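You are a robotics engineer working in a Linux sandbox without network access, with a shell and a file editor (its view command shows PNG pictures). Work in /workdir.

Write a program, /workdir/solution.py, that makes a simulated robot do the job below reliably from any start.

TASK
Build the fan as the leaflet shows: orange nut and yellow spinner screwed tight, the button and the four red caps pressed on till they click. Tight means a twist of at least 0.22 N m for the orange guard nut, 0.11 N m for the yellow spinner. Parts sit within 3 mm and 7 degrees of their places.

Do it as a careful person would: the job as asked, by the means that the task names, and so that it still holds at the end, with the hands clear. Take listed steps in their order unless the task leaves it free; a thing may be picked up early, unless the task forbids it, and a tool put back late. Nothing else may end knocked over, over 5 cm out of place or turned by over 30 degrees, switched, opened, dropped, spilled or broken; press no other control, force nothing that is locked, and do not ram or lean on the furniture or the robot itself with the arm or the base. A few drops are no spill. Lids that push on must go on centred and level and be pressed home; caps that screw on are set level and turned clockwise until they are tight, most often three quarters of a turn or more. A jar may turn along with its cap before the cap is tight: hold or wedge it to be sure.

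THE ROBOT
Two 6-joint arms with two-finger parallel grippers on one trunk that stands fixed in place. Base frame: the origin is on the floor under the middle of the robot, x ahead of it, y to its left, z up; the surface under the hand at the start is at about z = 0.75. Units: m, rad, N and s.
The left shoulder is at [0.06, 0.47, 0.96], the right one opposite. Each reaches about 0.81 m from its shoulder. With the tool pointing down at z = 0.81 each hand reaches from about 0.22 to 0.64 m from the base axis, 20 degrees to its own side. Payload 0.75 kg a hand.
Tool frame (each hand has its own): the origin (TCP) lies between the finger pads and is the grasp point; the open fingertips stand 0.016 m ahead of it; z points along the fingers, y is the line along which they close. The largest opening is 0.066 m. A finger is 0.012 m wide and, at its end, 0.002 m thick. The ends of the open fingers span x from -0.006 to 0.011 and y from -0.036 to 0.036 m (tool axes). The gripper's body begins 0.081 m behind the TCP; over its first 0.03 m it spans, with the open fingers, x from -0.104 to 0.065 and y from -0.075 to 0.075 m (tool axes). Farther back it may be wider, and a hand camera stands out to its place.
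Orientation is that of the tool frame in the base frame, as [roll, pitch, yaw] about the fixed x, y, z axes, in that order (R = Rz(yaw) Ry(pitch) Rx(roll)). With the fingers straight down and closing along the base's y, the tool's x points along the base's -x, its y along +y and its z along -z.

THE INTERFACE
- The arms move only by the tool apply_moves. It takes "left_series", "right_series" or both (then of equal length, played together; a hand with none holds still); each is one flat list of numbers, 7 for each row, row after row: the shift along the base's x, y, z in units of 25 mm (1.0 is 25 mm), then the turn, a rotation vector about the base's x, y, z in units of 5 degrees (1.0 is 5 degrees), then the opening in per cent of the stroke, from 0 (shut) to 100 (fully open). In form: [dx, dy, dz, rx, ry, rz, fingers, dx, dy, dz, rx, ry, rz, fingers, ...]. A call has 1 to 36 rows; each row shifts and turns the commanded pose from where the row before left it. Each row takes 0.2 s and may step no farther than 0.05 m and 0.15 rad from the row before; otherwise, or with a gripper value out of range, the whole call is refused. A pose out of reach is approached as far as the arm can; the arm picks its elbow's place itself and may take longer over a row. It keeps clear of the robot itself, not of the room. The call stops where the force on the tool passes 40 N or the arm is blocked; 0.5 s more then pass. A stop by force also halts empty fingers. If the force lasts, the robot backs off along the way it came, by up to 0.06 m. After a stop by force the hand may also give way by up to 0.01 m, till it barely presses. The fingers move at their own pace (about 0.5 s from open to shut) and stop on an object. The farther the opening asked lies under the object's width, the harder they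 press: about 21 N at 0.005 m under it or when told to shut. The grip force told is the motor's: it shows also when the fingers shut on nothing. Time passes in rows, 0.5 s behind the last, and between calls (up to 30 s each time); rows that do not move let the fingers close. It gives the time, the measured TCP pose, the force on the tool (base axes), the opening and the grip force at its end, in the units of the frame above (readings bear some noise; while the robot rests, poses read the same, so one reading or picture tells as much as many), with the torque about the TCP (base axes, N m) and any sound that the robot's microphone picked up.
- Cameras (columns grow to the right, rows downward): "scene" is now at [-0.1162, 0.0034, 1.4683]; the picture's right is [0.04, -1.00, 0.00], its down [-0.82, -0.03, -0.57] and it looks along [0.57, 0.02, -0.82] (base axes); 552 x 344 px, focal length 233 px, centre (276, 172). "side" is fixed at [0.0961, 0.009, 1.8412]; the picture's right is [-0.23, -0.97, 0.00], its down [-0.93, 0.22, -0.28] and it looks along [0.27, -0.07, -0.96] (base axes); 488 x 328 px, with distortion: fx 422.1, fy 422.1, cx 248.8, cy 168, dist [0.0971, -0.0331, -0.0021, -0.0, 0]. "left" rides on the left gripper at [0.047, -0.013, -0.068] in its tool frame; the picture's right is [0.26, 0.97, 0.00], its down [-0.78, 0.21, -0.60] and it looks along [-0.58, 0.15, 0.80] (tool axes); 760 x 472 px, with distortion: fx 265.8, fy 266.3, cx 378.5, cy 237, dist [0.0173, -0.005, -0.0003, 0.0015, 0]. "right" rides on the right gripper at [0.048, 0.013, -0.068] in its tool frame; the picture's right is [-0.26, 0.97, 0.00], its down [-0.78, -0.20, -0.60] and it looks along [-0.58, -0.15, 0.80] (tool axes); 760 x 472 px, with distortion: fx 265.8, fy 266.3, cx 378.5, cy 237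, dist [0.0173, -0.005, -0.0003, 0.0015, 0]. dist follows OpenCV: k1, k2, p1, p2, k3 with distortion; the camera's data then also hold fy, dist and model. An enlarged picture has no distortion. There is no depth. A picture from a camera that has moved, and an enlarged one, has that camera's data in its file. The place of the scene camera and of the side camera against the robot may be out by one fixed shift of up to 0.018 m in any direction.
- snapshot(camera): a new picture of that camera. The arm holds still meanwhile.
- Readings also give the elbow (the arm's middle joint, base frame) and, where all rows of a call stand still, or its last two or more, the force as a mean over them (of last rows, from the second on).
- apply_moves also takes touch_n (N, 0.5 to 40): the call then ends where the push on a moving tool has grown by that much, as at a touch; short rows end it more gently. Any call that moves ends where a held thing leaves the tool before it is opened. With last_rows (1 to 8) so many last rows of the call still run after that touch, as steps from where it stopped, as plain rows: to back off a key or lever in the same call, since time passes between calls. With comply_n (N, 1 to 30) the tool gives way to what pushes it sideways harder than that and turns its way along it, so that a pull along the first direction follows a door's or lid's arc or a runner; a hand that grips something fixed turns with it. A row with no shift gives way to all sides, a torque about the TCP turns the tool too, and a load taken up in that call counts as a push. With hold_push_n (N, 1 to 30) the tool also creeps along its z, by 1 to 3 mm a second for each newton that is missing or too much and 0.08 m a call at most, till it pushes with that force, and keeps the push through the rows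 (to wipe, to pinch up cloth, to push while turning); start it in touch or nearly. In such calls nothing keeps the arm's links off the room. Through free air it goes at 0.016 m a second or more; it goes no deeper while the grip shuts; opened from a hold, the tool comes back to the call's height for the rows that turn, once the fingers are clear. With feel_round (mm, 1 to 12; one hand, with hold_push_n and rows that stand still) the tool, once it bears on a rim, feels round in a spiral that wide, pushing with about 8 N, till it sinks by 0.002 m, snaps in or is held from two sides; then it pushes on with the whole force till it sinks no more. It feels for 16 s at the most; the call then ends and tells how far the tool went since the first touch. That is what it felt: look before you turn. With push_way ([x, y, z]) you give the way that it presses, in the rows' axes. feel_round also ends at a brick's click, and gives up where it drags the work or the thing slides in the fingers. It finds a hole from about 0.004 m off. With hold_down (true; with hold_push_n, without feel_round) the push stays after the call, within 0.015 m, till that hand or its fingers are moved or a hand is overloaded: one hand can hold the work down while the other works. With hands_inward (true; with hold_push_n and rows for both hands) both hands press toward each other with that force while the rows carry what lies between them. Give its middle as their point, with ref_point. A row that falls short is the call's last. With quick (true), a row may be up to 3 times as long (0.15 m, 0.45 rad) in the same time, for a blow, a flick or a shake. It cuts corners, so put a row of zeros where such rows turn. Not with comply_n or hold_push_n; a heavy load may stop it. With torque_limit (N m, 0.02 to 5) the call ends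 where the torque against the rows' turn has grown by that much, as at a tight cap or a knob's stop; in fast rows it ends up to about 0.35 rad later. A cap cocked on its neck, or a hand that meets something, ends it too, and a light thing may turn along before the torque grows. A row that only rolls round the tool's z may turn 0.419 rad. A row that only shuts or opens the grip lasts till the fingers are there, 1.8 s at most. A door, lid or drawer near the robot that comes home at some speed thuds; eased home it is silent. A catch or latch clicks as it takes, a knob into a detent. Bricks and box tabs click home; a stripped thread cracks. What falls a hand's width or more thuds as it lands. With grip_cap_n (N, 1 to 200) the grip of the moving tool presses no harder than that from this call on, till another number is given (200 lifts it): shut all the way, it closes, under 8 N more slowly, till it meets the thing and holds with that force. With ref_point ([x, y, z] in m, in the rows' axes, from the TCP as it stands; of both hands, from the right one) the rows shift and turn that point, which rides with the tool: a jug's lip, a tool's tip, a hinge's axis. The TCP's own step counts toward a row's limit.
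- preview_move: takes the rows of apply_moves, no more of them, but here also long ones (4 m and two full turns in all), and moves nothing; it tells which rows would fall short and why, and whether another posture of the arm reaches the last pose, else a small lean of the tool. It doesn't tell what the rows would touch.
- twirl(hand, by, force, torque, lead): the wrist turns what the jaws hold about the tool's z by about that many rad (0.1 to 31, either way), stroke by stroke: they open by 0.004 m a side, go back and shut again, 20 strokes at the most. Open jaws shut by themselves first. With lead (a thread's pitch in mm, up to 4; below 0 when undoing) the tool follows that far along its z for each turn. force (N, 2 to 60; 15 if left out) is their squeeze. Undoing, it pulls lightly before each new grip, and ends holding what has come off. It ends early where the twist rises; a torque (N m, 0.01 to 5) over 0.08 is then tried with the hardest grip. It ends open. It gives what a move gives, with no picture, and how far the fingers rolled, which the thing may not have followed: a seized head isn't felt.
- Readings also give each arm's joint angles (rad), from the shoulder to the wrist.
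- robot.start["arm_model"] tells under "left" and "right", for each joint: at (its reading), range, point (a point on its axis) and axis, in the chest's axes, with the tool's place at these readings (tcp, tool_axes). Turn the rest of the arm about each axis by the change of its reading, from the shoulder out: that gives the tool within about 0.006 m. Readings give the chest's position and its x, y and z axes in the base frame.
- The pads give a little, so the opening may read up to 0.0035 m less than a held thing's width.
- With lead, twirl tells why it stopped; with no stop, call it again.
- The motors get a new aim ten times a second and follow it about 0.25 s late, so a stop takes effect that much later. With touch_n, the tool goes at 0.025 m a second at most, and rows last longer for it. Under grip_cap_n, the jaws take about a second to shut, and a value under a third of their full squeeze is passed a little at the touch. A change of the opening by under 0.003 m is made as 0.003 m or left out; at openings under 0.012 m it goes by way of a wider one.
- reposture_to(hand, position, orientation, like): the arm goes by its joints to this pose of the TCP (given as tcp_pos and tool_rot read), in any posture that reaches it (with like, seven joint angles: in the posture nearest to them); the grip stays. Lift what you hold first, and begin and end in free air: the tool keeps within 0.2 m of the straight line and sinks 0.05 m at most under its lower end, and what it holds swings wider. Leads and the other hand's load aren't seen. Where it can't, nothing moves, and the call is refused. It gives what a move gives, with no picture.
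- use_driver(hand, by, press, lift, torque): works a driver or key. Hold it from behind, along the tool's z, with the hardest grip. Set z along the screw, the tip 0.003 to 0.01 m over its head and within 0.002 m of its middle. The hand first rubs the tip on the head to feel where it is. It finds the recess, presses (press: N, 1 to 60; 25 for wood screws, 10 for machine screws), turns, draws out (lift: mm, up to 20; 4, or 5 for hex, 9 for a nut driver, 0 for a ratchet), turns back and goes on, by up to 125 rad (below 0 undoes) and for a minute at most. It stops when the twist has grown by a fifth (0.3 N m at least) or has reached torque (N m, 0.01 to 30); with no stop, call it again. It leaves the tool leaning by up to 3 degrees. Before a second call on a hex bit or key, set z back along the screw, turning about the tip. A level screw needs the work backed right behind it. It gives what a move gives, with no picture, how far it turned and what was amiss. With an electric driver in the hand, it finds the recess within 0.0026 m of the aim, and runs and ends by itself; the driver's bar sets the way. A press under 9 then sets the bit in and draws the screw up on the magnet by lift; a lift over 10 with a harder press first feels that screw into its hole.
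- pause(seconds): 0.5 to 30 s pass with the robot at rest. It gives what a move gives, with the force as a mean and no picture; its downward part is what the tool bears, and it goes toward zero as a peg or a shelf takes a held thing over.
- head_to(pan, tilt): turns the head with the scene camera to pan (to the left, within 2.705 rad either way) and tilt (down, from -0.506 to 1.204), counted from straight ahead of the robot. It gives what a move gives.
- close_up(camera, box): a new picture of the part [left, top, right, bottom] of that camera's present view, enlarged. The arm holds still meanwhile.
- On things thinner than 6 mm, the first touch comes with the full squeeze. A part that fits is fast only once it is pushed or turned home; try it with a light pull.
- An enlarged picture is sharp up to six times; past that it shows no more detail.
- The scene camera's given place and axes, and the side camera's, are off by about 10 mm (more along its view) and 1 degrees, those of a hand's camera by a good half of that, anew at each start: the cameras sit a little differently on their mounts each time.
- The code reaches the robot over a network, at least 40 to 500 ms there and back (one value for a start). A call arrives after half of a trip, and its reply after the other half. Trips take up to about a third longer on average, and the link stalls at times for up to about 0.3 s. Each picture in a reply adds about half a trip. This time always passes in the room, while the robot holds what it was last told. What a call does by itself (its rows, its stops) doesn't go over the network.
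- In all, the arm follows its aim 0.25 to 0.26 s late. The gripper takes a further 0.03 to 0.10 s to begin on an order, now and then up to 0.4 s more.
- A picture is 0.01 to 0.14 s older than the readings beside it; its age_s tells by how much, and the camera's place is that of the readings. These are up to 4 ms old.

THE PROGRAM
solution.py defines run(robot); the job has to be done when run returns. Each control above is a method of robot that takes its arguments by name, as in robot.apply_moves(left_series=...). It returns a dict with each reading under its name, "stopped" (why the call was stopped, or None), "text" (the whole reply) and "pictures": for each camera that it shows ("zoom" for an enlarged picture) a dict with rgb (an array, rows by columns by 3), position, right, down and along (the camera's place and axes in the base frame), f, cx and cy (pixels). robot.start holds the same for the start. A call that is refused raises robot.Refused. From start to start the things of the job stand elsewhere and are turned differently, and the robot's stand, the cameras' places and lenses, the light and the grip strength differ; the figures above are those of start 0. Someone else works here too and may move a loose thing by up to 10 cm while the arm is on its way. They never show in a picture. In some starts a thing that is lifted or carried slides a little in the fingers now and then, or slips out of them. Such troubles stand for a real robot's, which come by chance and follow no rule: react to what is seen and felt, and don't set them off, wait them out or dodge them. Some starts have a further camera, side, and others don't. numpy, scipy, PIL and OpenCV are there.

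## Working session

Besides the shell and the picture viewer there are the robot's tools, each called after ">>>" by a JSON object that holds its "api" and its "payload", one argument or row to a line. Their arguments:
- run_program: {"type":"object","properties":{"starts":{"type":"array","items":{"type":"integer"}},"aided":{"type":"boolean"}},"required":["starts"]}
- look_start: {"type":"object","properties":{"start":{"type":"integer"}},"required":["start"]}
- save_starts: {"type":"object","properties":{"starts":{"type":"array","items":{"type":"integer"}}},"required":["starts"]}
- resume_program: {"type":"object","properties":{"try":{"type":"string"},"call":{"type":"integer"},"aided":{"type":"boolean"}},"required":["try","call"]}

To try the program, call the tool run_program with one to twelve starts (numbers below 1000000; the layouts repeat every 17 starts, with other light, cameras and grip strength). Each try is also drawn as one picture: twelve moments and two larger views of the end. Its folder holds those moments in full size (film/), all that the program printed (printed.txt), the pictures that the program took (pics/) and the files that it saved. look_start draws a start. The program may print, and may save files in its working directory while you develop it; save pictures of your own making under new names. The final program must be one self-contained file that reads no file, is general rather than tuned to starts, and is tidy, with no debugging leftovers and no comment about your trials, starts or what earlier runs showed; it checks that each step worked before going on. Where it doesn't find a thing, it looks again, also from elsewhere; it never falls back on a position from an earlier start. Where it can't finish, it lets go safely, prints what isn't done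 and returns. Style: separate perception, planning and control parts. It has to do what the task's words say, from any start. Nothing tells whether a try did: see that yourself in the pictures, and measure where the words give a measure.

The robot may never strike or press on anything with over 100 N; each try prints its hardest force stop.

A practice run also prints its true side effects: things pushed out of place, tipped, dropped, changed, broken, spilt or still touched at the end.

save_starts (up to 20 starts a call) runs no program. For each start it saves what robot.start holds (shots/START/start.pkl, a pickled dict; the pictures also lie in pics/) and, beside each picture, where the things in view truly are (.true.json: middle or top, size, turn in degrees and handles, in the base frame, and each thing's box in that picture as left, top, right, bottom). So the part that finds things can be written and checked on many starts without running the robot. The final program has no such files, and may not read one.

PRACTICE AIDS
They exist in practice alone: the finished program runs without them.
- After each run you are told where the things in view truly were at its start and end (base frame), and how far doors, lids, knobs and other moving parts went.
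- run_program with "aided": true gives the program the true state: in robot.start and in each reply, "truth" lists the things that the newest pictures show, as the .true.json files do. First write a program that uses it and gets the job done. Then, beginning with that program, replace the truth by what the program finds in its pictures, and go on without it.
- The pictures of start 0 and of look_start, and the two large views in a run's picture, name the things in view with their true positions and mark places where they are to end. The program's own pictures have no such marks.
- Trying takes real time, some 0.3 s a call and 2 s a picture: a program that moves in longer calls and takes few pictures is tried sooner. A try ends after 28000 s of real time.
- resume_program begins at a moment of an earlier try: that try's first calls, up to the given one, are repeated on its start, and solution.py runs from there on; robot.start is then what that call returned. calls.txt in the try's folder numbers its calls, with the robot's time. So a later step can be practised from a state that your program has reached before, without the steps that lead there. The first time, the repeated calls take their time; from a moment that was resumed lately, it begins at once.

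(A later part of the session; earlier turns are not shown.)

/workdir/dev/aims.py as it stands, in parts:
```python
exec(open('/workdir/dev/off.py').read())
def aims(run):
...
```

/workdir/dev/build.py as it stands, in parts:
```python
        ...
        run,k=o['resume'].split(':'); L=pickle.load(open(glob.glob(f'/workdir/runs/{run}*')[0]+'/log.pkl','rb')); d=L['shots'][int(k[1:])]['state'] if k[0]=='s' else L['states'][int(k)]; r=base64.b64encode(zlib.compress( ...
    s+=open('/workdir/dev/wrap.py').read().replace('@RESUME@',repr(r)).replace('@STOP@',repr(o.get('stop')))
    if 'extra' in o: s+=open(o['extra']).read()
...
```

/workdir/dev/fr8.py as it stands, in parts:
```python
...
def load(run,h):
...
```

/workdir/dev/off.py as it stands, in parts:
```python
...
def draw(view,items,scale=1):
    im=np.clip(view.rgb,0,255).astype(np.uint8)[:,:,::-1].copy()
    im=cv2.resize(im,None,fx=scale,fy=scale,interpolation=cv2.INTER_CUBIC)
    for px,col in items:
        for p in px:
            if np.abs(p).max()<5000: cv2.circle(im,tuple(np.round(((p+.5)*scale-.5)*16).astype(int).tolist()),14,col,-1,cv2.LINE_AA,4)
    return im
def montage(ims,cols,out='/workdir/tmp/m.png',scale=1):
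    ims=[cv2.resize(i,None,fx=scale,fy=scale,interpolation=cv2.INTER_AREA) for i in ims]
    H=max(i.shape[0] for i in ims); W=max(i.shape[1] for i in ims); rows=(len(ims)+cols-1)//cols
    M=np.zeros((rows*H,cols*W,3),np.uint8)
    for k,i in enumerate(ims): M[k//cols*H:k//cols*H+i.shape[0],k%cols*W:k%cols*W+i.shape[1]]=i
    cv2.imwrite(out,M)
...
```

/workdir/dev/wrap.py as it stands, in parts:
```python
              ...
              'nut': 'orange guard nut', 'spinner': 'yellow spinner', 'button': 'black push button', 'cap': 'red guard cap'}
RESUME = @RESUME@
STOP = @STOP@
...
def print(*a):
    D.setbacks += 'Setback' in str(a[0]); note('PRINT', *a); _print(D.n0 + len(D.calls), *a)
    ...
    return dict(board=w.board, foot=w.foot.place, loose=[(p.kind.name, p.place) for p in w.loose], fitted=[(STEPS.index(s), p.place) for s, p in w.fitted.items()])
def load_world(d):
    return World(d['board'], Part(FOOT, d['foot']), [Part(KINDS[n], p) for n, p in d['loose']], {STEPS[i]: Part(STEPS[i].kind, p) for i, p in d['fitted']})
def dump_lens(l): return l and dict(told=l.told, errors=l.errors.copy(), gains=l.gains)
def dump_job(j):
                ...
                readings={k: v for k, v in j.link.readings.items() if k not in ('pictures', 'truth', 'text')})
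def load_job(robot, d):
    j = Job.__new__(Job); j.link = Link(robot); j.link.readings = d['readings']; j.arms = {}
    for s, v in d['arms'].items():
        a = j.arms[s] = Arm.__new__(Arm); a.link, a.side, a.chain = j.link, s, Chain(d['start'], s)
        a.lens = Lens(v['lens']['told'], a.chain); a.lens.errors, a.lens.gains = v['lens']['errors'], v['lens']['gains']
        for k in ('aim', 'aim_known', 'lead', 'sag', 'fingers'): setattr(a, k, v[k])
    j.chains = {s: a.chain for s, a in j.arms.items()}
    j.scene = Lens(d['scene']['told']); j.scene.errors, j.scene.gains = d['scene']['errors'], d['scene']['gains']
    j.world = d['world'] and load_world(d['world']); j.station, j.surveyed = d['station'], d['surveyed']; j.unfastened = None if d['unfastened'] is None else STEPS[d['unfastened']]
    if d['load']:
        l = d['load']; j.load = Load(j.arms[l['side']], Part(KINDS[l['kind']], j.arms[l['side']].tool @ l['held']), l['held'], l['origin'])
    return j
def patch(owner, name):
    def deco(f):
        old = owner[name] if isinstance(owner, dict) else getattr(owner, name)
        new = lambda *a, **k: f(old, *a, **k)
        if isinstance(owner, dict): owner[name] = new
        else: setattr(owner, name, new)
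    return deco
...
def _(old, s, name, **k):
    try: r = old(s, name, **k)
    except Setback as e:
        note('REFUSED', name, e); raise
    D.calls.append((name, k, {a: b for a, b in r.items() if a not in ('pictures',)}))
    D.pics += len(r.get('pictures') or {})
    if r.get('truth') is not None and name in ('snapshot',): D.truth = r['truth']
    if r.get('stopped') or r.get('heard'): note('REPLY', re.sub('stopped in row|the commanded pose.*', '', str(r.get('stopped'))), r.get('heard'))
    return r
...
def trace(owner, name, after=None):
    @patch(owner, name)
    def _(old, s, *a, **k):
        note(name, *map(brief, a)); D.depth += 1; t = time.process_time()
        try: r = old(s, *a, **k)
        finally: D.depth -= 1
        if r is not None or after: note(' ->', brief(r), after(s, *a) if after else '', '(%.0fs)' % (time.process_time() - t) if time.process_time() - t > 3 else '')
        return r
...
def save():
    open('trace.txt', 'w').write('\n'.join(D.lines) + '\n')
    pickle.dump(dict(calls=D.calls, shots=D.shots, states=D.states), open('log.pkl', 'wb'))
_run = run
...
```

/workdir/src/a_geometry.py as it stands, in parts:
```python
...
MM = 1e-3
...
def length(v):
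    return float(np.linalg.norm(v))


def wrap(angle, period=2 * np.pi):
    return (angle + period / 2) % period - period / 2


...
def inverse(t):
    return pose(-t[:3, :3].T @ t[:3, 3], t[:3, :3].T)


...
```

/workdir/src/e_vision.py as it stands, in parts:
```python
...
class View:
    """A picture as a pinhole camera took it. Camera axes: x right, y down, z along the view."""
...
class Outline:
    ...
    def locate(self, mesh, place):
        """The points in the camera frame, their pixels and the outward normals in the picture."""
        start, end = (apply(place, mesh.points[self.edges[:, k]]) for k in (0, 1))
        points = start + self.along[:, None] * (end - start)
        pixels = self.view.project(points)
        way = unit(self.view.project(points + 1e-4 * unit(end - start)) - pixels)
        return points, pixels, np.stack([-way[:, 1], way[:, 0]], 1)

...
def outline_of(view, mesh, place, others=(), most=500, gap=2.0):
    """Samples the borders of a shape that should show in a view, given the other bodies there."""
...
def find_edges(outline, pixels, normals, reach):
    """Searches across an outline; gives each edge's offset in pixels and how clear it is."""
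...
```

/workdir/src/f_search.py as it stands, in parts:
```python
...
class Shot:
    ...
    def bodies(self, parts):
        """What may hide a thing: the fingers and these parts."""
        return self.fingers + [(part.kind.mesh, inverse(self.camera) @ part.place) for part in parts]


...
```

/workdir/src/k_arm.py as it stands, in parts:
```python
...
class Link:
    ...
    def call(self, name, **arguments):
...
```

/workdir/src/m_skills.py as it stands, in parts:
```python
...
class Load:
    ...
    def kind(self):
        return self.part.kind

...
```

>>> {"api": "run_program", "payload": {
  "starts": [0,2,5],
  "aided": true
}}

```text
start 0: the program ran to its end; ended at 492 s after 244 calls; force stops 0; side effects: none; picture: runs/051_start0/film.png
truly, at the start (base frame, m): fan foot with motor middle [0.523, -0.029, 0.835], turned -69.0 degrees; rear guard middle [0.5, 0.31, 0.785], turned -90.0 degrees; blue propeller middle [0.37, 0.165, 0.771], turned -90.0 degrees; front guard middle [0.471, -0.379, 0.785], turned -17.0 degrees; black push button middle [0.455, -0.199, 0.766], turned 150.0 degrees; orange guard nut middle [0.57, -0.19, 0.764], turned 85.0 degrees; yellow spinner middle [0.291, -0.168, 0.768], turned 87.0 degrees; red guard cap middle [0.275, -0.148, 0.758], turned 86.0 degrees; red guard cap middle [0.311, -0.371, 0.766], turned 111.0 degrees; red guard cap middle [0.39, -0.234, 0.766], turned 35.0 degrees; red guard cap middle [0.314, -0.29, 0.766], turned 68.0 degrees; fan parts board middle [0.445, 0.01, 0.754], turned -90.0 degrees; desk fan leaflet middle [0.766, 0.008, 0.883], turned -95.0 degrees
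truly, at the end (base frame, m): fan foot with motor middle [0.332, -0.028, 0.834], turned -102.0 degrees; rear guard middle [0.359, -0.036, 0.879], turned -101.0 degrees; blue propeller middle [0.37, 0.165, 0.771], turned -90.0 degrees; front guard middle [0.471, -0.379, 0.785], turned -17.0 degrees; black push button middle [0.264, -0.016, 0.786], turned -102.0 degrees; orange guard nut middle [0.361, -0.033, 0.87], turned 143.0 degrees; yellow spinner middle [0.291, -0.167, 0.768], turned 87.0 degrees; red guard cap middle [0.275, -0.148, 0.758], turned 87.0 degrees; red guard cap middle [0.311, -0.371, 0.766], turned 111.0 degrees; red guard cap middle [0.39, -0.234, 0.766], turned 35.0 degrees; red guard cap middle [0.314, -0.29, 0.766], turned 68.0 degrees; fan parts board middle [0.445, 0.01, 0.754], turned -90.0 degrees; desk fan leaflet middle [0.766, 0.008, 0.883], turned -95.0 degrees
truly, parts that move: clothes peg jaw turns from 0 (shut) to 18 (open) degrees: -0 at the start, -0 to -0 on the way, -0 at the end; clothes peg jaw turns from 0 (shut) to 18 (open) degrees: -0 at the start, -0 to -0 on the way, -0 at the end; clothes peg jaw turns from 0 (shut) to 18 (open) degrees: -0 at the start, -0 to -0 on the way, -0 at the end; clothes peg jaw turns from 0 (shut) to 18 (open) degrees: -0 at the start, -0 to -0 on the way, -0 at the end
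104 Setback: the right arm stopped: out of reach.
238 Setback: the right hand finds no free way.
244 Setback: the right hand finds no free way.
halted
calls 244 cpu 215 wall 480

start 2: the program ran to its end; ended at 466 s after 296 calls; force stops 0; side effects: none; picture: runs/051_start2/film.png
truly, at the start (base frame, m): fan foot with motor middle [0.506, 0.161, 0.835], turned -90.0 degrees; rear guard middle [0.55, 0.46, 0.785], turned -90.0 degrees; blue propeller middle [0.42, 0.315, 0.771], turned -90.0 degrees; front guard middle [0.573, -0.183, 0.785], turned 72.0 degrees; black push button middle [0.328, -0.122, 0.762], turned -11.0 degrees; orange guard nut middle [0.554, -0.015, 0.764], turned 88.0 degrees; yellow spinner middle [0.451, -0.019, 0.768], turned 38.0 degrees; red guard cap middle [0.368, 0.051, 0.766], turned 97.0 degrees; red guard cap middle [0.354, -0.255, 0.759], turned -13.0 degrees; red guard cap middle [0.422, -0.144, 0.766], turned 178.0 degrees; red guard cap middle [0.428, -0.237, 0.766], turned -65.0 degrees; fan parts board middle [0.495, 0.16, 0.754], turned -90.0 degrees
truly, at the end (base frame, m): fan foot with motor middle [0.38, -0.049, 0.834], turned -112.0 degrees; rear guard middle [0.407, -0.061, 0.879], turned 158.0 degrees; blue propeller middle [0.42, 0.315, 0.771], turned -90.0 degrees; front guard middle [0.573, -0.183, 0.785], turned 72.0 degrees; black push button middle [0.315, -0.025, 0.786], turned 92.0 degrees; orange guard nut middle [0.395, 0.526, 0.764], turned 28.0 degrees; yellow spinner middle [0.613, 0.265, 0.768], turned 68.0 degrees; red guard cap middle [0.554, 0.304, 0.766], turned 143.0 degrees; red guard cap middle [0.354, -0.255, 0.759], turned -13.0 degrees; red guard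 cap middle [0.375, -0.196, 0.766], turned 178.0 degrees; red guard cap middle [0.428, -0.237, 0.766], turned -65.0 degrees; fan parts board middle [0.495, 0.16, 0.754], turned -90.0 degrees; clothes peg middle [0.682, -0.528, 0.86], turned -89.0 degrees; tumble dryer water tank middle [0.558, -0.562, 0.768], slid to 0.0 (shut 0.0, open 0.2); desk fan leaflet middle [0.798, 0.176, 0.883], turned -82.0 degrees
truly, parts that move: clothes peg jaw turns from 0 (shut) to 18 (open) degrees: -0 at the start, -0 to -0 on the way, -0 at the end; clothes peg jaw turns from 0 (shut) to 18 (open) degrees: -0 at the start, -0 to -0 on the way, -0 at the end; clothes peg jaw turns from 0 (shut) to 18 (open) degrees: -0 at the start, -0 to -0 on the way, -0 at the end; clothes peg jaw turns from 0 (shut) to 18 (open) degrees: -0 at the start, -0 to -0 on the way, -0 at the end; clothes peg jaw turns from 0 (shut) to 18 (open) degrees: -0 at the start, -0 to -0 on the way, -0 at the end; tumble dryer water tank slides from 0 (shut) to 200 (open) mm: 0 at the start, 0 to 0 on the way, 0 at the end
283 Setback: the fan is not where it was.
289 Setback: the left hand finds no free way.
296 Setback: the rear guard is not where it was.
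halted
calls 296 cpu 93 wall 358

start 5: the program ran to its end; ended at 601 s after 335 calls; force stops 0; side effects: none; picture: runs/051_start5/film.png
truly, at the start (base frame, m): fan foot with motor middle [0.53, 0.045, 0.835], turned -88.0 degrees; rear guard middle [0.6, 0.36, 0.785], turned -90.0 degrees; blue propeller middle [0.47, 0.215, 0.771], turned -90.0 degrees; front guard middle [0.6, -0.24, 0.785], turned -90.0 degrees; black push button middle [0.412, -0.086, 0.766], turned 163.0 degrees; orange guard nut middle [0.67, -0.108, 0.764], turned 105.0 degrees; yellow spinner middle [0.572, -0.115, 0.768], turned -73.0 degrees; red guard cap middle [0.396, -0.299, 0.766], turned 127.0 degrees; red guard cap middle [0.439, -0.306, 0.766], turned 59.0 degrees; red guard cap middle [0.486, -0.261, 0.766], turned -147.0 degrees; red guard cap middle [0.474, -0.204, 0.766], turned 80.0 degrees; fan parts board middle [0.545, 0.06, 0.754], turned -90.0 degrees
truly, at the end (base frame, m): fan foot with motor middle [0.431, -0.109, 0.835], turned -68.0 degrees; rear guard middle [0.458, -0.1, 0.879], turned -66.0 degrees; blue propeller middle [0.47, 0.215, 0.771], turned -90.0 degrees; front guard middle [0.611, -0.398, 0.783], turned -75.0 degrees; black push button middle [0.367, -0.137, 0.786], turned -107.0 degrees; orange guard nut middle [0.587, -0.234, 0.764], turned 30.0 degrees; yellow spinner middle [0.428, -0.256, 0.768], turned 3.0 degrees; red guard cap middle [0.396, -0.299, 0.766], turned 127.0 degrees; red guard cap middle [0.439, -0.306, 0.766], turned 59.0 degrees; red guard cap middle [0.486, -0.261, 0.766], turned -147.0 degrees; red guard cap middle [0.474, -0.204, 0.766], turned 80.0 degrees; clothes peg middle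 [0.611, -0.629, 0.86], turned -89.0 degrees; clothes peg jaw middle [0.638, -0.629, 0.86], turned to -0.0 degrees (shut 0.0, open 18.0); clothes peg middle [0.649, -0.629, 0.86], turned -92.0 degrees; clothes peg jaw middle [0.632, -0.715, 0.86], turned to -0.0 degrees (shut 0.0, open 18.0)
truly, parts that move: clothes peg jaw turns from 0 (shut) to 18 (open) degrees: -0 at the start, -0 to -0 on the way, -0 at the end; clothes peg jaw turns from 0 (shut) to 18 (open) degrees: -0 at the start, -0 to -0 on the way, -0 at the end; clothes peg jaw turns from 0 (shut) to 18 (open) degrees: -0 at the start, -0 to -0 on the way, -0 at the end; clothes peg jaw turns from 0 (shut) to 18 (open) degrees: -0 at the start, -0 to -0 on the way, -0 at the end; tumble dryer water tank slides from 0 (shut) to 200 (open) mm: 0 at the start, 0 to 0 on the way, 0 at the end; clothes peg jaw turns from 0 (shut) to 18 (open) degrees: -0 at the start, -0 to -0 on the way, -0 at the end
264 Setback: the fan is not where it was.
301 Setback: the rear guard is not where it was.
new = lambda *a, **k: f(old, *a, **k)
                          ~^^^^^^^^^^^^^^
  File "solution.py", line 2632, in _
    try: r = old(s, *a, **k)
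             ~~~^^^^^^^^^^^^
  File "solution.py", line 1753, in plan_station
    for estimate, station in likely_stations(chains, world) if handle_of(world) else []:
                             ~~~~~~~~~~~~~~~^^^^^^^^^^^^^^^
  File "solution.py", line 1670, in likely_stations
    costs = [station_cost(chains, world, station, picks) for station in stations]
             ~~~~~~~~~~~~^^^^^^^^^^^^^^^^^^^^^^^^^^^^^^^
  File "solution.py", line 1654, in station_cost
    part = min(options, key=options.get)
ValueError: min() iterable argument is empty

calls 335 cpu 332 wall 636
```

```bash
cd /workdir; cat > dev/tr.py <<'E'
"""tr.py RUN a b [level]: level 0 = acts only, 1 = skills, 2 = all"""
import sys,re,glob
run=glob.glob(f'/workdir/runs/{sys.argv[1]}*')[0]; a,b=int(sys.argv[2]),int(sys.argv[3]); lv=int(sys.argv[4]) if len(sys.argv)>4 else 1
n=0
for l in open(run+'/trace.txt'):
    m=re.match(r' *(\d+) (.*)',l)
    if m: n=int(m[1]); t=m[2].strip()
    else:
        t=l.strip()
        if lv<2 and 'tilt' in t or t.startswith('board'): continue
    if not a<=n<=b: continue
    t=re.sub(r' +',' ',t).replace('[ ','[').replace(' ]',']').replace('. ',' ').replace('.]',']').replace('-0 ','0 ')
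    if lv<2 and re.match(r'(shot|-> True|watch_load|sight_seat|grasp|take|next_transfer|let_go|try_viewpoint|REPLY.*sank and bears.*None|\.hole)',t): continue
    if lv<1 and not re.match(r'(===|PRINT|-> (left|right|no plan)|REFUSED|end|Trace|\w*Error)',t): continue
    if lv<2:
        t=re.sub(r' moved \[[^\]]*\]$','',t); t=re.sub(r' F \[[^\]]* ([^ \]]+)\]',r' Fz \1',t); t=t.replace('(right hand): ','').replace('(left hand): ','')
    print(n,t[:190])
E
python dev/tr.py 051_start0 63 250
```

```text
63  0.79/743 rear guard [496.4 317.1 757.3] tilt 0.2 yaw 1.0 err [-3.7 7.1 -0.3] tilt 0
63  0.93/636 propeller [368.5 169.5 757.3] tilt 0.2 yaw -0.9 err [-1.6 4.5 0.3] tilt 0
63  0.59/440 front guard [478.9 -373.2 757.1] tilt 0.2 yaw 74.0 err [7.8 5.7 0.1] tilt 0
63  0.67/297 foot [554.3 -12.6 756.3] tilt 0.1 yaw -157.8 err [4.2 5.2 -0.8] tilt 0
63 .s 0.82/148 nut [576.3 -182.7 755.6] tilt 0.6 yaw 0.0 err [6.4 7.3 -1.3] tilt 0
63 .s 0.84/85 spinner [298.2 -166.5 754.9] tilt 16.5 yaw 2.1 err [4.4 2.6 -3] tilt 0
63 .s 0.95/70 cap [287.5 -146.7 757.9] tilt 89.6 yaw -125.4 err [3.5 2 -0.1] tilt 90
63 .s 1.00/67 cap [395.6 -229.8 756.4] tilt 0.1 yaw 0.0 err [5.6 4.2 -0.6] tilt 0
63 .s 0.98/41 cap [318.5 -368 756.8] tilt 0.1 yaw 0.0 err [7.5 3 -0.2] tilt 0
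63 .s 1.00/65 cap [320.2 -287.1 756.5] tilt 0.1 yaw 0.0 err [6.2 2.9 -0.5] tilt 0
63 .s 1.00/81 button [460.3 -193.5 756.3] tilt 0.1 yaw -0.0 err [5.3 5.5 -1.2] tilt 0
63 -> None
63 plan_station
63 -> [358.8 -26.8 757] (35s)
63 -> right button [460.3 -193.5 756.3] tilt 0.1 yaw -0.0 err [5.3 5.5 -1.2] tilt 0 tilt -8 cost 0.2 step 0 (35s)
66 .s 0.97/309 button [459.8 -193.7 757] tilt 0.5 yaw -0.0 err [4.8 5.3 -0.5] tilt 0
72 creep left -0.2 miss [0.6 -0.6 0.2] turn [0.2 -0.2 0] Fz 2.5
73 shut 21.0
77  0.99/348 button [457.2 -193.9 801.1] tilt 0.1 yaw -0.0 err [4.2 5.1 -0.4] tilt 0
77 -> held [2.2 0.1 20.8] [8.1 0.1 -56.7] o 21.0
77 bring_home button
81  0.99/283 button [461.6 -48.3 821.5] tilt 0.7 yaw 138.4 err [3.6 5.6 -1] tilt 0
81 -> held [2.2 0.1 20.7] [8.5 0.4 -56.7] o 21.0
81  0.87/368 foot [554.7 -12.3 757.1] tilt 0.4 yaw -157.8 err [4.9 5.1 0.2] tilt 0
82 insert button [0 0 0]
86 creep left 0.2 miss [3.2 -0.9 -0.2] turn [-0.2 -0.7 -0.3] Fz 2.4
88  0.99/296 button [460.4 -48.8 799.5] tilt 1.1 yaw 142.8 err [4.5 6.1 -1] tilt 1
88 -> held [2.2 0.1 20.7] [8.5 0.2 -56.7] o 21.0
88  0.88/286 foot [555.1 -12.1 757.1] tilt 0.2 yaw -157.8 err [5.2 6.1 0.2] tilt 0
91 creep left -0.4 miss [0.1 1.8 0.4] turn [0.2 -0.6 -0.1] Fz 1.7
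92 push 14 0.4 {'feel_round': 4.0} moved [0.8 1.1 -9.9 0.3 -0.5 -0.5] Fz 2.8 ['[0.0004, 0.0003, -0.0066]']
92 -> -0.0002
93 REPLY None snap
93 push 16 2.4 {} moved [0.4 -0.7 -4.9 -0.1 -0.3 0] Fz 18.1 []
97 height_on_seat right button
99  0.86/409 foot [554.9 -12.2 756.8] tilt 0.3 yaw -157.9 err [4.8 5.3 -0.3] tilt 0
99  0.95/276 button [461.1 -49.8 776.4] tilt 0.4 yaw -157.6 err [3.1 6.1 -3.1] tilt 0
99 -> -0.0021
99 === act 1 cpu 46 wall 168
99 -> right cap [287.5 -146.7 757.9] tilt 89.6 yaw -125.4 err [3.5 2 -0.1] tilt 90 tilt 58 cost 7.4 to [448.5 -180 759.7]
103 .s 0.94/243 cap [289.4 -146.5 755.2] tilt 90.2 yaw 81.8 err [5.4 2 -2.8] tilt 90
104 PRINT Setback: the right arm stopped: out of reach.
104 recover
104 === act 2 cpu 47 wall 173
104 survey
110  0.81/810 rear guard [496.5 317.3 757.4] tilt 0.2 yaw 1.1 err [-3.6 7.2 -0.2] tilt 0
110  0.94/659 propeller [368.5 169.6 757.5] tilt 0.1 yaw -0.9 err [-1.5 4.6 0.5] tilt 0
110  0.57/343 front guard [478.9 -372.9 757.4] tilt 0.3 yaw 74.1 err [7.8 6 0.4] tilt 0
110  0.80/151 nut [577.3 -182.9 754.5] tilt 1.3 yaw -0.0 err [7.5 7.1 -2.5] tilt 0
110  0.85/80 spinner [298.7 -166.5 754.3] tilt 16.6 yaw 2.2 err [4.9 1.6 -3.7] tilt 0
110  0.95/70 cap [289.3 -147.1 754.7] tilt 89.9 yaw -98.7 err [5.3 1.5 -3.3] tilt 90
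110  1.00/69 cap [396.6 -229.9 755.5] tilt 1.4 yaw 0.1 err [6.4 4.1 -1.5] tilt 0
110  0.95/41 cap [319.1 -368.2 756.2] tilt 0.9 yaw 0.0 err [7.9 2.9 -0.8] tilt 0
110  1.00/41 cap [320.9 -287.2 756] tilt 1.0 yaw -0.0 err [6.8 2.9 -1] tilt 0
110  0.67/318 foot [554.4 -12.3 756.5] tilt 0.1 yaw -157.8 err [4.3 5.5 -0.6] tilt 0
110 -> None
110 -> right spinner [298.2 -166.5 754.9] tilt 16.5 yaw 2.1 err [4.4 1.6 -3] tilt 0 tilt 0 cost 0.4 to [468.5 -179.6 757]
113 .s 0.60/201 spinner [295.6 -164.7 751.8] tilt 0.3 yaw -0.0 err [4.6 2.3 -5.7] tilt 0
113  0.62/207 spinner [295.9 -164.8 752] tilt 2.1 yaw 7.3 err [4.6 2.4 -5.5] tilt 0
113 -> False
113 -> False
113 === act 3 cpu 50 wall 184
113 plan_station
113 -> [358.8 -26.8 757] (67s)
113 -> right foot [554.4 -12.3 756.5] tilt 0.1 yaw -157.8 err [4.3 5.5 -0.6] tilt 0 tilt 33 cost 1.6 to [358.8 -26.8 757] (70s)
113 drag right foot [554.4 -12.3 756.5] tilt 0.1 yaw -157.8 err [4.3 5.5 -0.6] tilt 0 tilt 33 cost 1.6 to [358.8 -26.8 757]
115  0.58/125 foot [553.8 -13.1 756.7] tilt 0.2 yaw -157.8 err [3.8 5.1 -0.2] tilt 0
121 creep left 0.2 miss [-0.4 -0.1 -0.5] turn [0.1 0.1 -0.1] Fz 0.9
122 shut 26.6
148  0.73/154 foot [366.1 -26.6 754.9] tilt 0.5 yaw 169.0 err [1.6 2.2 -1.4] tilt 1
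148 === act 4 cpu 120 wall 294
148 plan_station
148 -> [366.1 -26.6 754.9] (88s)
148 -> left rear guard [496.3 316.8 757.5] tilt 0.2 yaw 1.0 err [-3.7 6.8 -0.1] tilt 0 tilt 0 cost 0.0 step 1 (90s)
151  0.84/244 rear guard [496.3 316.9 758.2] tilt 0.2 yaw 1.0 err [-3.7 6.8 0.6] tilt 0
151  0.84/244 rear guard [496.3 316.9 758.2] tilt 0.2 yaw 1.0 err [-3.7 6.8 0.6] tilt 0
158 creep left -2.4 miss [1.7 -2.4 2.4] turn [0 -0.6 0.1] Fz 3.3
159 shut 5.3
162  0.79/179 rear guard [489.2 324.2 789.9] tilt 6.3 yaw -1.0 err [-3.6 6.2 1.1] tilt 6
162  0.79/181 rear guard [489.2 324.2 789.9] tilt 6.3 yaw -1.0 err [-3.6 6.2 1.1] tilt 6
162 -> held [5 -81.3 53.9] [0.5 -5.8 -57] o 4.9
162 bring_home rear guard
164  0.93/214 rear guard [366.5 -23.6 943.3] tilt 0.8 yaw -11.3 err [2.3 3.1 -1.3] tilt 1
164 -> held [5 -81.1 54.4] [0.5 -6.1 -57] o 4.9
164  0.74/83 foot [366.8 -26.4 755.9] tilt 1.0 yaw 169.3 err [1.6 1.9 -0.6] tilt 1
165 insert rear guard [0 0 0]
170 creep left 0.5 miss [0.9 -0.1 -0.5] turn [-0.1 -0.3 0.1] Fz 2.7
171  0.92/204 rear guard [364.4 -26.6 880.4] tilt 0.8 yaw -10.5 err [2.1 3.2 -2.2] tilt 1
171 -> held [4.9 -80.9 54.8] [0.4 -6.3 -56.9] o 4.9
171  0.47/55 foot [366.8 -26.4 756.5] tilt 0.8 yaw 169.1 err [1.9 2.4 0.1] tilt 1
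174 creep left 0.5 miss [0.5 -1.2 -0.5] turn [-0.4 -0.3 0.1] Fz 0.9
181 creep left 0.2 miss [-0.6 0.1 -0.2] turn [0 -0.1 -0.3] Fz 4.3
181 -> -0.0018
185 -> False
185 height_on_seat left rear guard
186  0.54/86 foot [365.5 -25.7 759.1] tilt 0.5 yaw 169.2 err [1.1 3.1 2.9] tilt 1
186  0.95/185 rear guard [365.7 -26.8 850.1] tilt 1.1 yaw 169.4 err [2.2 4.2 -1.5] tilt 1
186 -> -0.0040
186 === act 5 cpu 211 wall 421
186 -> right nut [576.3 -182.7 755.6] tilt 0.6 yaw 0.0 err [6.4 7.3 -1.3] tilt 0 tilt 8 cost 0.1 step 2
190 .s 0.64/453 nut [575.6 -182.9 755.7] tilt 0.3 yaw 0.0 err [5.6 7.1 -1.2] tilt 0
190  0.63/446 nut [575.7 -182.9 755.5] tilt 0.3 yaw 0.7 err [5.7 7.1 -1.5] tilt 0
197 creep left -1.1 miss [-0.8 -0.1 1] turn [-0.1 -0.2 -0.2] Fz 2.7
198 shut 46.2
202  0.67/446 nut [576.1 -181.8 803.2] tilt 0.4 yaw 0.4 err [5.2 7.2 -0.7] tilt 0
202  0.67/448 nut [576.1 -181.8 803.3] tilt 0.4 yaw 1.7 err [5.2 7.2 -0.7] tilt 0
202 -> held [5.8 0 18.1] [-8.2 0.2 -56.7] o 46.2
202 bring_home nut
205  0.74/494 nut [364.9 -22.8 949] tilt 0.4 yaw 55.4 err [2.8 5.2 -2] tilt 1
205  0.74/491 nut [364.9 -22.8 949] tilt 0.4 yaw 55.9 err [2.8 5.2 -2] tilt 1
205 -> held [5.9 0 18] [-8.3 0.4 -56.7] o 46.2
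205  1.00/444 rear guard [366.2 -26 849.6] tilt 1.1 yaw 169.0 err [2.7 5.1 -2] tilt 1
205  0.19/56 shaft [366.4 -26.8 758.6] tilt 0.7 yaw 168.8
206 insert nut [0 0 0]
212 creep left -1.0 miss [-0.8 1.5 1] turn [0.3 -0.1 0.2] Fz 1.8
214  0.73/452 nut [366.8 -26.1 882.2] tilt 0.8 yaw 53.4 err [2.8 4 -1.8] tilt 1
214  0.74/458 nut [366.8 -26.1 882.2] tilt 0.8 yaw 54.0 err [2.8 4 -1.8] tilt 1
214 -> held [6 0 17.9] [-8.5 0.1 -56.7] o 46.2
214  0.97/380 rear guard [366.5 -26.2 849.9] tilt 1.0 yaw 169.1 err [3.1 5.1 -1.7] tilt 1
214  0.57/167 shaft [364.4 -29.8 758.5] tilt 0.7 yaw 168.9
216 creep left -0.6 miss [-0.3 -0.3 0.6] turn [0.4 -0.2 -0.1] Fz 2.4
217 push 4.0 0.4 {'feel_round': 4.0} moved [1.9 2.4 -14.1 0.1 -0.2 0.8] Fz 5.9 ['[0.0012, 0.0006, -0.0006]']
217 -> 0.0017
221 -> False
221 height_on_seat right nut
223  0.97/387 rear guard [366.8 -26.1 849.8] tilt 1.1 yaw 169.9 err [2.3 5.1 -1.8] tilt 1
223  0.31/140 shaft [365.7 -28.7 758.3] tilt 0.7 yaw 169.8
223  0.86/493 nut [366.1 -26.2 858.2] tilt 1.7 yaw 170.5 err [3 5 -2.7] tilt 1
223 === act 6 cpu 214 wall 467
223 -> right nut [366.1 -26.2 858.2] tilt 1.7 yaw 170.5 err [3 5 -2.7] tilt 1 tilt 8 cost 0.7 step 2
227 .s 0.00/0 nut [383.5 -8.5 757] tilt 0.0 yaw 0.0 err [20.5 22.5 -103.9] tilt 1
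227  0.86/473 nut [366 -26.1 858] tilt 1.4 yaw 171.2 err [2.9 5 -3] tilt 1
233 creep left -1.0 miss [0.4 0.8 1.2] turn [0.4 -0.3 -0] Fz 1.7
234 shut 45.8
238  0.71/462 nut [365.5 -26.7 902.8] tilt 1.4 yaw 170.9 err [2.4 4.3 -2.2] tilt 2
238  0.71/461 nut [365.5 -26.7 902.8] tilt 1.4 yaw 173.8 err [2.4 4.3 -2.2] tilt 2
238 -> held [2.9 0.1 18.6] [-5.7 0.1 -57] o 45.5
238 bring_home nut
238 PRINT Setback: the right hand finds no free way.
238 recover
240 === act 7 cpu 214 wall 477
240 put_back
240 set_down [366 -26.1 858] [-0.4 -1 18.8]
244 PRINT Setback: the right hand finds no free way.
244 recover
244 === act 8 cpu 215 wall 480
244 end cpu 215 wall 480
```

```bash
cd /workdir; ls runs/051_start0/pics | head -12; cat runs/051_start0/pics/005*.json | head -c 700; echo; python - <<'E'
import pickle
L=pickle.load(open('/workdir/runs/051_start0/log.pkl','rb'))
print(L['calls'][103][2]['text'][-900:])
E
python dev/tr.py 051_start2 60 300 0;  python dev/tr.py 051_start5 60 400 0
```

```text
000_left.json
000_left.png
000_right.json
000_right.png
000_scene.json
000_scene.png
000_side.json
000_side.png
008_scene.json
008_scene.png
009_scene.json
009_scene.png

.04]
left_tool_rot: [3.102, 0.026, -3.107]
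left_ft_force: [-0.3, -0.5, 0.1]
left_torque: [0.0, -0.01, -0.05]
left_opening: 0.0301
left_finger_force: 0.0
left_joint angles: [-0.129, -0.449, 0.0, 2.075, -0.037, 1.485, -0.093]
left_elbow: [-0.0162, 0.4599, 1.2561]
right_tcp_pos: [0.2503, -0.1422, 0.8189]
right_tool_rot: [3.091, -0.618, -0.005]
right_ft_force: [-0.5, 1.6, 3.6]
right_torque: [-0.15, 0.05, -0.04]
right_opening: 0.0297
right_finger_force: 0.0
right_joint angles: [1.354, 0.367, 0.0, 2.117, -0.92, 0.812, -1.061]
right_elbow: [0.0949, -0.3111, 1.2189]
right hand out of reach, approached as far as the arm can: row 2 (row 2: the arm would meet the robot's body; short by 0.007 m and 0.017 rad)
right joints allow a turn about the tool's z of: [1.047, -1.047]
chest position: [0.0, 0.0002, 0.96]
chest axes: [[1.0, 0.0, 0.0], [0.0, 1.0, 0.0], [0.0, 0.0, 1.0]]
head pan, tilt: [0.0, 0.958]
63 -> left button [325.6 -121.1 755.3] tilt 23.8 yaw -1.7 err [-5.8 0.4 1.1] tilt 24 tilt 22 cost 1.4 step 0 (42s)
98 === act 1 cpu 55 wall 166
98 -> right cap [417.6 -144.8 756.7] tilt 0.1 yaw 0.0 err [-4.5 -0.8 -0.3] tilt 0 tilt 0 cost 1.2 to [370 -195 757] (4s)
129 === act 2 cpu 59 wall 190
129 -> left cap [363.9 51.1 756.2] tilt 0.2 yaw -0.0 err [-4.2 0.1 -0.8] tilt 0 tilt 0 cost 0.3 to [550 305 757]
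160 === act 3 cpu 60 wall 218
160 -> left spinner [447.4 -18.9 756] tilt 0.0 yaw 0.0 err [-3.6 0.1 -1.5] tilt 0 tilt 15 cost 1.6 to [610 265 757] (4s)
188 === act 4 cpu 66 wall 247
188 -> left nut [551 -15.3 755.2] tilt 0.6 yaw -0.0 err [-2.9 -0.3 -1.7] tilt 0 tilt 33 cost 4.4 to [390 525 757]
220 === act 5 cpu 70 wall 276
220 -> left foot [530.6 159.9 758.9] tilt 0.2 yaw -179.9 err [-4.6 -1.4 1.9] tilt 0 tilt 22 cost 0.7 to [403 -61.4 757]
262 === act 6 cpu 72 wall 307
262 -> left rear guard [545.6 460.9 756.3] tilt 0.2 yaw 90.0 err [-4.3 1 -1.3] tilt 0 tilt 8 cost 0.3 step 1 (17s)
283 PRINT Setback: the fan is not where it was.
285 === act 7 cpu 90 wall 347
289 PRINT Setback: the left hand finds no free way.
289 === act 8 cpu 90 wall 349
294 -> right rear guard [500.5 -67.5 757.3] tilt 0.1 yaw 69.2 err [93.4 -6.4 -94.3] tilt 1 tilt -8 cost 0.1 step 1
296 PRINT Setback: the rear guard is not where it was.
296 === act 9 cpu 93 wall 358
296 end cpu 93 wall 358
63 -> right button [420.4 -90.6 767.4] tilt 87.7 yaw -167.0 err [0 -3.1 1.8] tilt 0 tilt 42 cost 4.3 to [430 -240 757.8] (153s)
66 === act 1 cpu 165 wall 254
66 -> right button [415.1 -90.3 758] tilt 0.1 yaw 170.7 err [3.1 -4.3 0.5] tilt 0 tilt 22 cost 0.7 step 0
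104 === act 2 cpu 166 wall 282
104 -> right spinner [576 -120.3 756.1] tilt 0.1 yaw -0.0 err [4 -5.3 -1.4] tilt 0 tilt 15 cost 1.4 to [430 -260 757]
135 === act 3 cpu 171 wall 307
135 -> right front guard [602.4 -246.2 756.6] tilt 0.2 yaw -0.6 err [2.3 -6.1 -0.4] tilt 0 tilt 8 cost 1.1 to [610 -400 757]
160 === act 4 cpu 173 wall 328
160 -> right nut [675.1 -114.7 755.3] tilt 0.6 yaw 0.0 err [5.1 -6.7 -1.7] tilt 0 tilt 38 cost 4.3 to [590 -240 757]
190 === act 5 cpu 177 wall 355
190 -> left foot [564.6 40.3 757.6] tilt 0.3 yaw -178.9 err [4.3 -6.6 0.7] tilt 0 tilt 38 cost 2.7 to [463 -106 757]
226 === act 6 cpu 179 wall 383
226 -> left rear guard [608 355.4 756.9] tilt 0.0 yaw -0.5 err [8 -4.6 -0.7] tilt 0 tilt 33 cost 2.2 step 1 (136s)
264 PRINT Setback: the fan is not where it was.
264 === act 7 cpu 316 wall 555
298 -> right rear guard [483.7 -407.9 757.9] tilt 5.0 yaw 17.0 err [23.4 -307.3 -93.8] tilt 1 tilt 0 cost 0.0 step 1
301 PRINT Setback: the rear guard is not where it was.
301 === act 8 cpu 324 wall 597
335 Traceback (most recent call last):
335 ValueError: min() iterable argument is empty
335 end cpu 332 wall 636cat: 'runs/051_start0/pics/005*.json': No such file or directory
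```

```bash
cd /workdir; ls runs/051_start0/pics | sed -n '9,24p' | tr '\n' ' '; cat runs/051_start0/pics/008_scene.json | tr -d ' \n' | head -c 500; echo; cat > dev/rep.py <<'E'
"""Replays shots of a run offline."""
exec(open('/workdir/dev/off.py').read())
_w=open('/workdir/dev/wrap.py').read()
exec(_w[_w.index('KINDS ='):_w.index('RESUME =')]); exec(_w[_w.index('def load_world'):_w.index('def dump_lens')]); exec(_w[_w.index('def load_job'):_w.index('def patch')])
class Rb: start={}
class Run:
    def __init__(s,name):
        s.dir=glob.glob(f'/workdir/runs/{name}*')[0]; s.L=pickle.load(open(s.dir+'/log.pkl','rb'))
        s.files=[f for f in sorted(glob.glob(s.dir+'/pics/*.png'),key=lambda f:(int(os.path.basename(f).split('_')[0]),f)) if not os.path.basename(f).startswith('000_')]
        s.n0=s.L.get('n0',0)
    def index(s,call): return min(range(len(s.L['shots'])),key=lambda i:abs(s.L['shots'][i]['state']['call']-call))
    def pic(s,k):
        f=s.files[k]; d=json.load(open(f[:-4]+'.json')); d['rgb']=cv2.imread(f)[:,:,::-1]; return d
    def shot(s,call):
        d=s.L['shots'][s.index(call)]; j=load_job(Rb,d['state']); lens=j.scene if d['camera']=='scene' else j.arms[d['camera']].lens
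        return j,lens.shot([View(s.pic(d['first']+k),lens.gains) for k in range(d['count'])],d['opening'])
    def after(s,call):
        c=s.L['shots'][s.index(call)]['state']['call']
        return load_job(Rb,min([d for d in s.L['states']+[x['state'] for x in s.L['shots']] if d['call']>=c and d is not s.L['shots'][s.index(call)]['state']],key=lambda d:d['call']))
    def truth(s,call):
        for n,k,r in s.L['calls'][:call-s.n0][::-1]:
            if n=='snapshot' and r.get('truth'): return r['truth']
def overlay(shot,parts,v=-1,scale=1,others=()):
    view=shot.views[v]; items=[]
    for p in parts:
        pl=inverse(shot.camera)@p.place; o=outline_of(view,p.kind.mesh,pl,shot.bodies([q for q in [*parts,*others] if q is not p]))
        if len(o.edges)<3: continue
        pts,px,n=o.locate(p.kind.mesh,pl); span=int(np.clip(.6*MM*view.f/np.median(pts[:,2]),2,70)); off,clear=find_edges(o,px,n,span)
        good=(clear>.3)&(np.abs(off)<3*np.hypot(.35,.07*MM*view.f/pts[:,2])); items+=[(px[good],(0,255,0)),(px[~good],(255,0,255))]
    return draw(view,items,scale)
E
cat > dev/view.py <<'E'
"""view.py RUN:call[:view[:a|b]] ... ; a = state after"""
exec(open('/workdir/dev/rep.py').read()); ims=[]
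for a in sys.argv[1:]:
    a=a.split(':'); r=Run(a[0]); j,shot=r.shot(int(a[1])); w=j if a[-1]=='b' else r.after(int(a[1])); parts=list(w.world.parts)
    if j.load: parts=[p for p in parts if length((p.place-j.load.part.place)[:3,3])>.01]+[j.load.part]
    ims.append(overlay(shot,parts,int(a[2]) if len(a)>2 else -1))
montage(ims,2 if len(ims)>1 else 1)
E
sed -i "s/pickle.dump(dict(calls=D.calls,/pickle.dump(dict(n0=D.n0, calls=D.calls,/" dev/wrap.py; python dev/view.py 051_start0:115:0 051_start0:148:0 051_start0:171 051_start0:186
```

```text
008_scene.json 008_scene.png 009_scene.json 009_scene.png 010_scene.json 010_scene.png 011_zoom.json 011_zoom.png 012_zoom.json 012_zoom.png 013_zoom.json 013_zoom.png 016_left.json 016_left.png 017_left.json 017_left.png {"position":[-0.1158,-0.0001,1.4686],"right":[-0.0007,-1.0,0.0],"down":[-0.8186,0.0006,-0.5744],"along":[0.5744,-0.0004,-0.8186],"f":233.3,"cx":276.0,"cy":172.0,"age_s":0.043}
```

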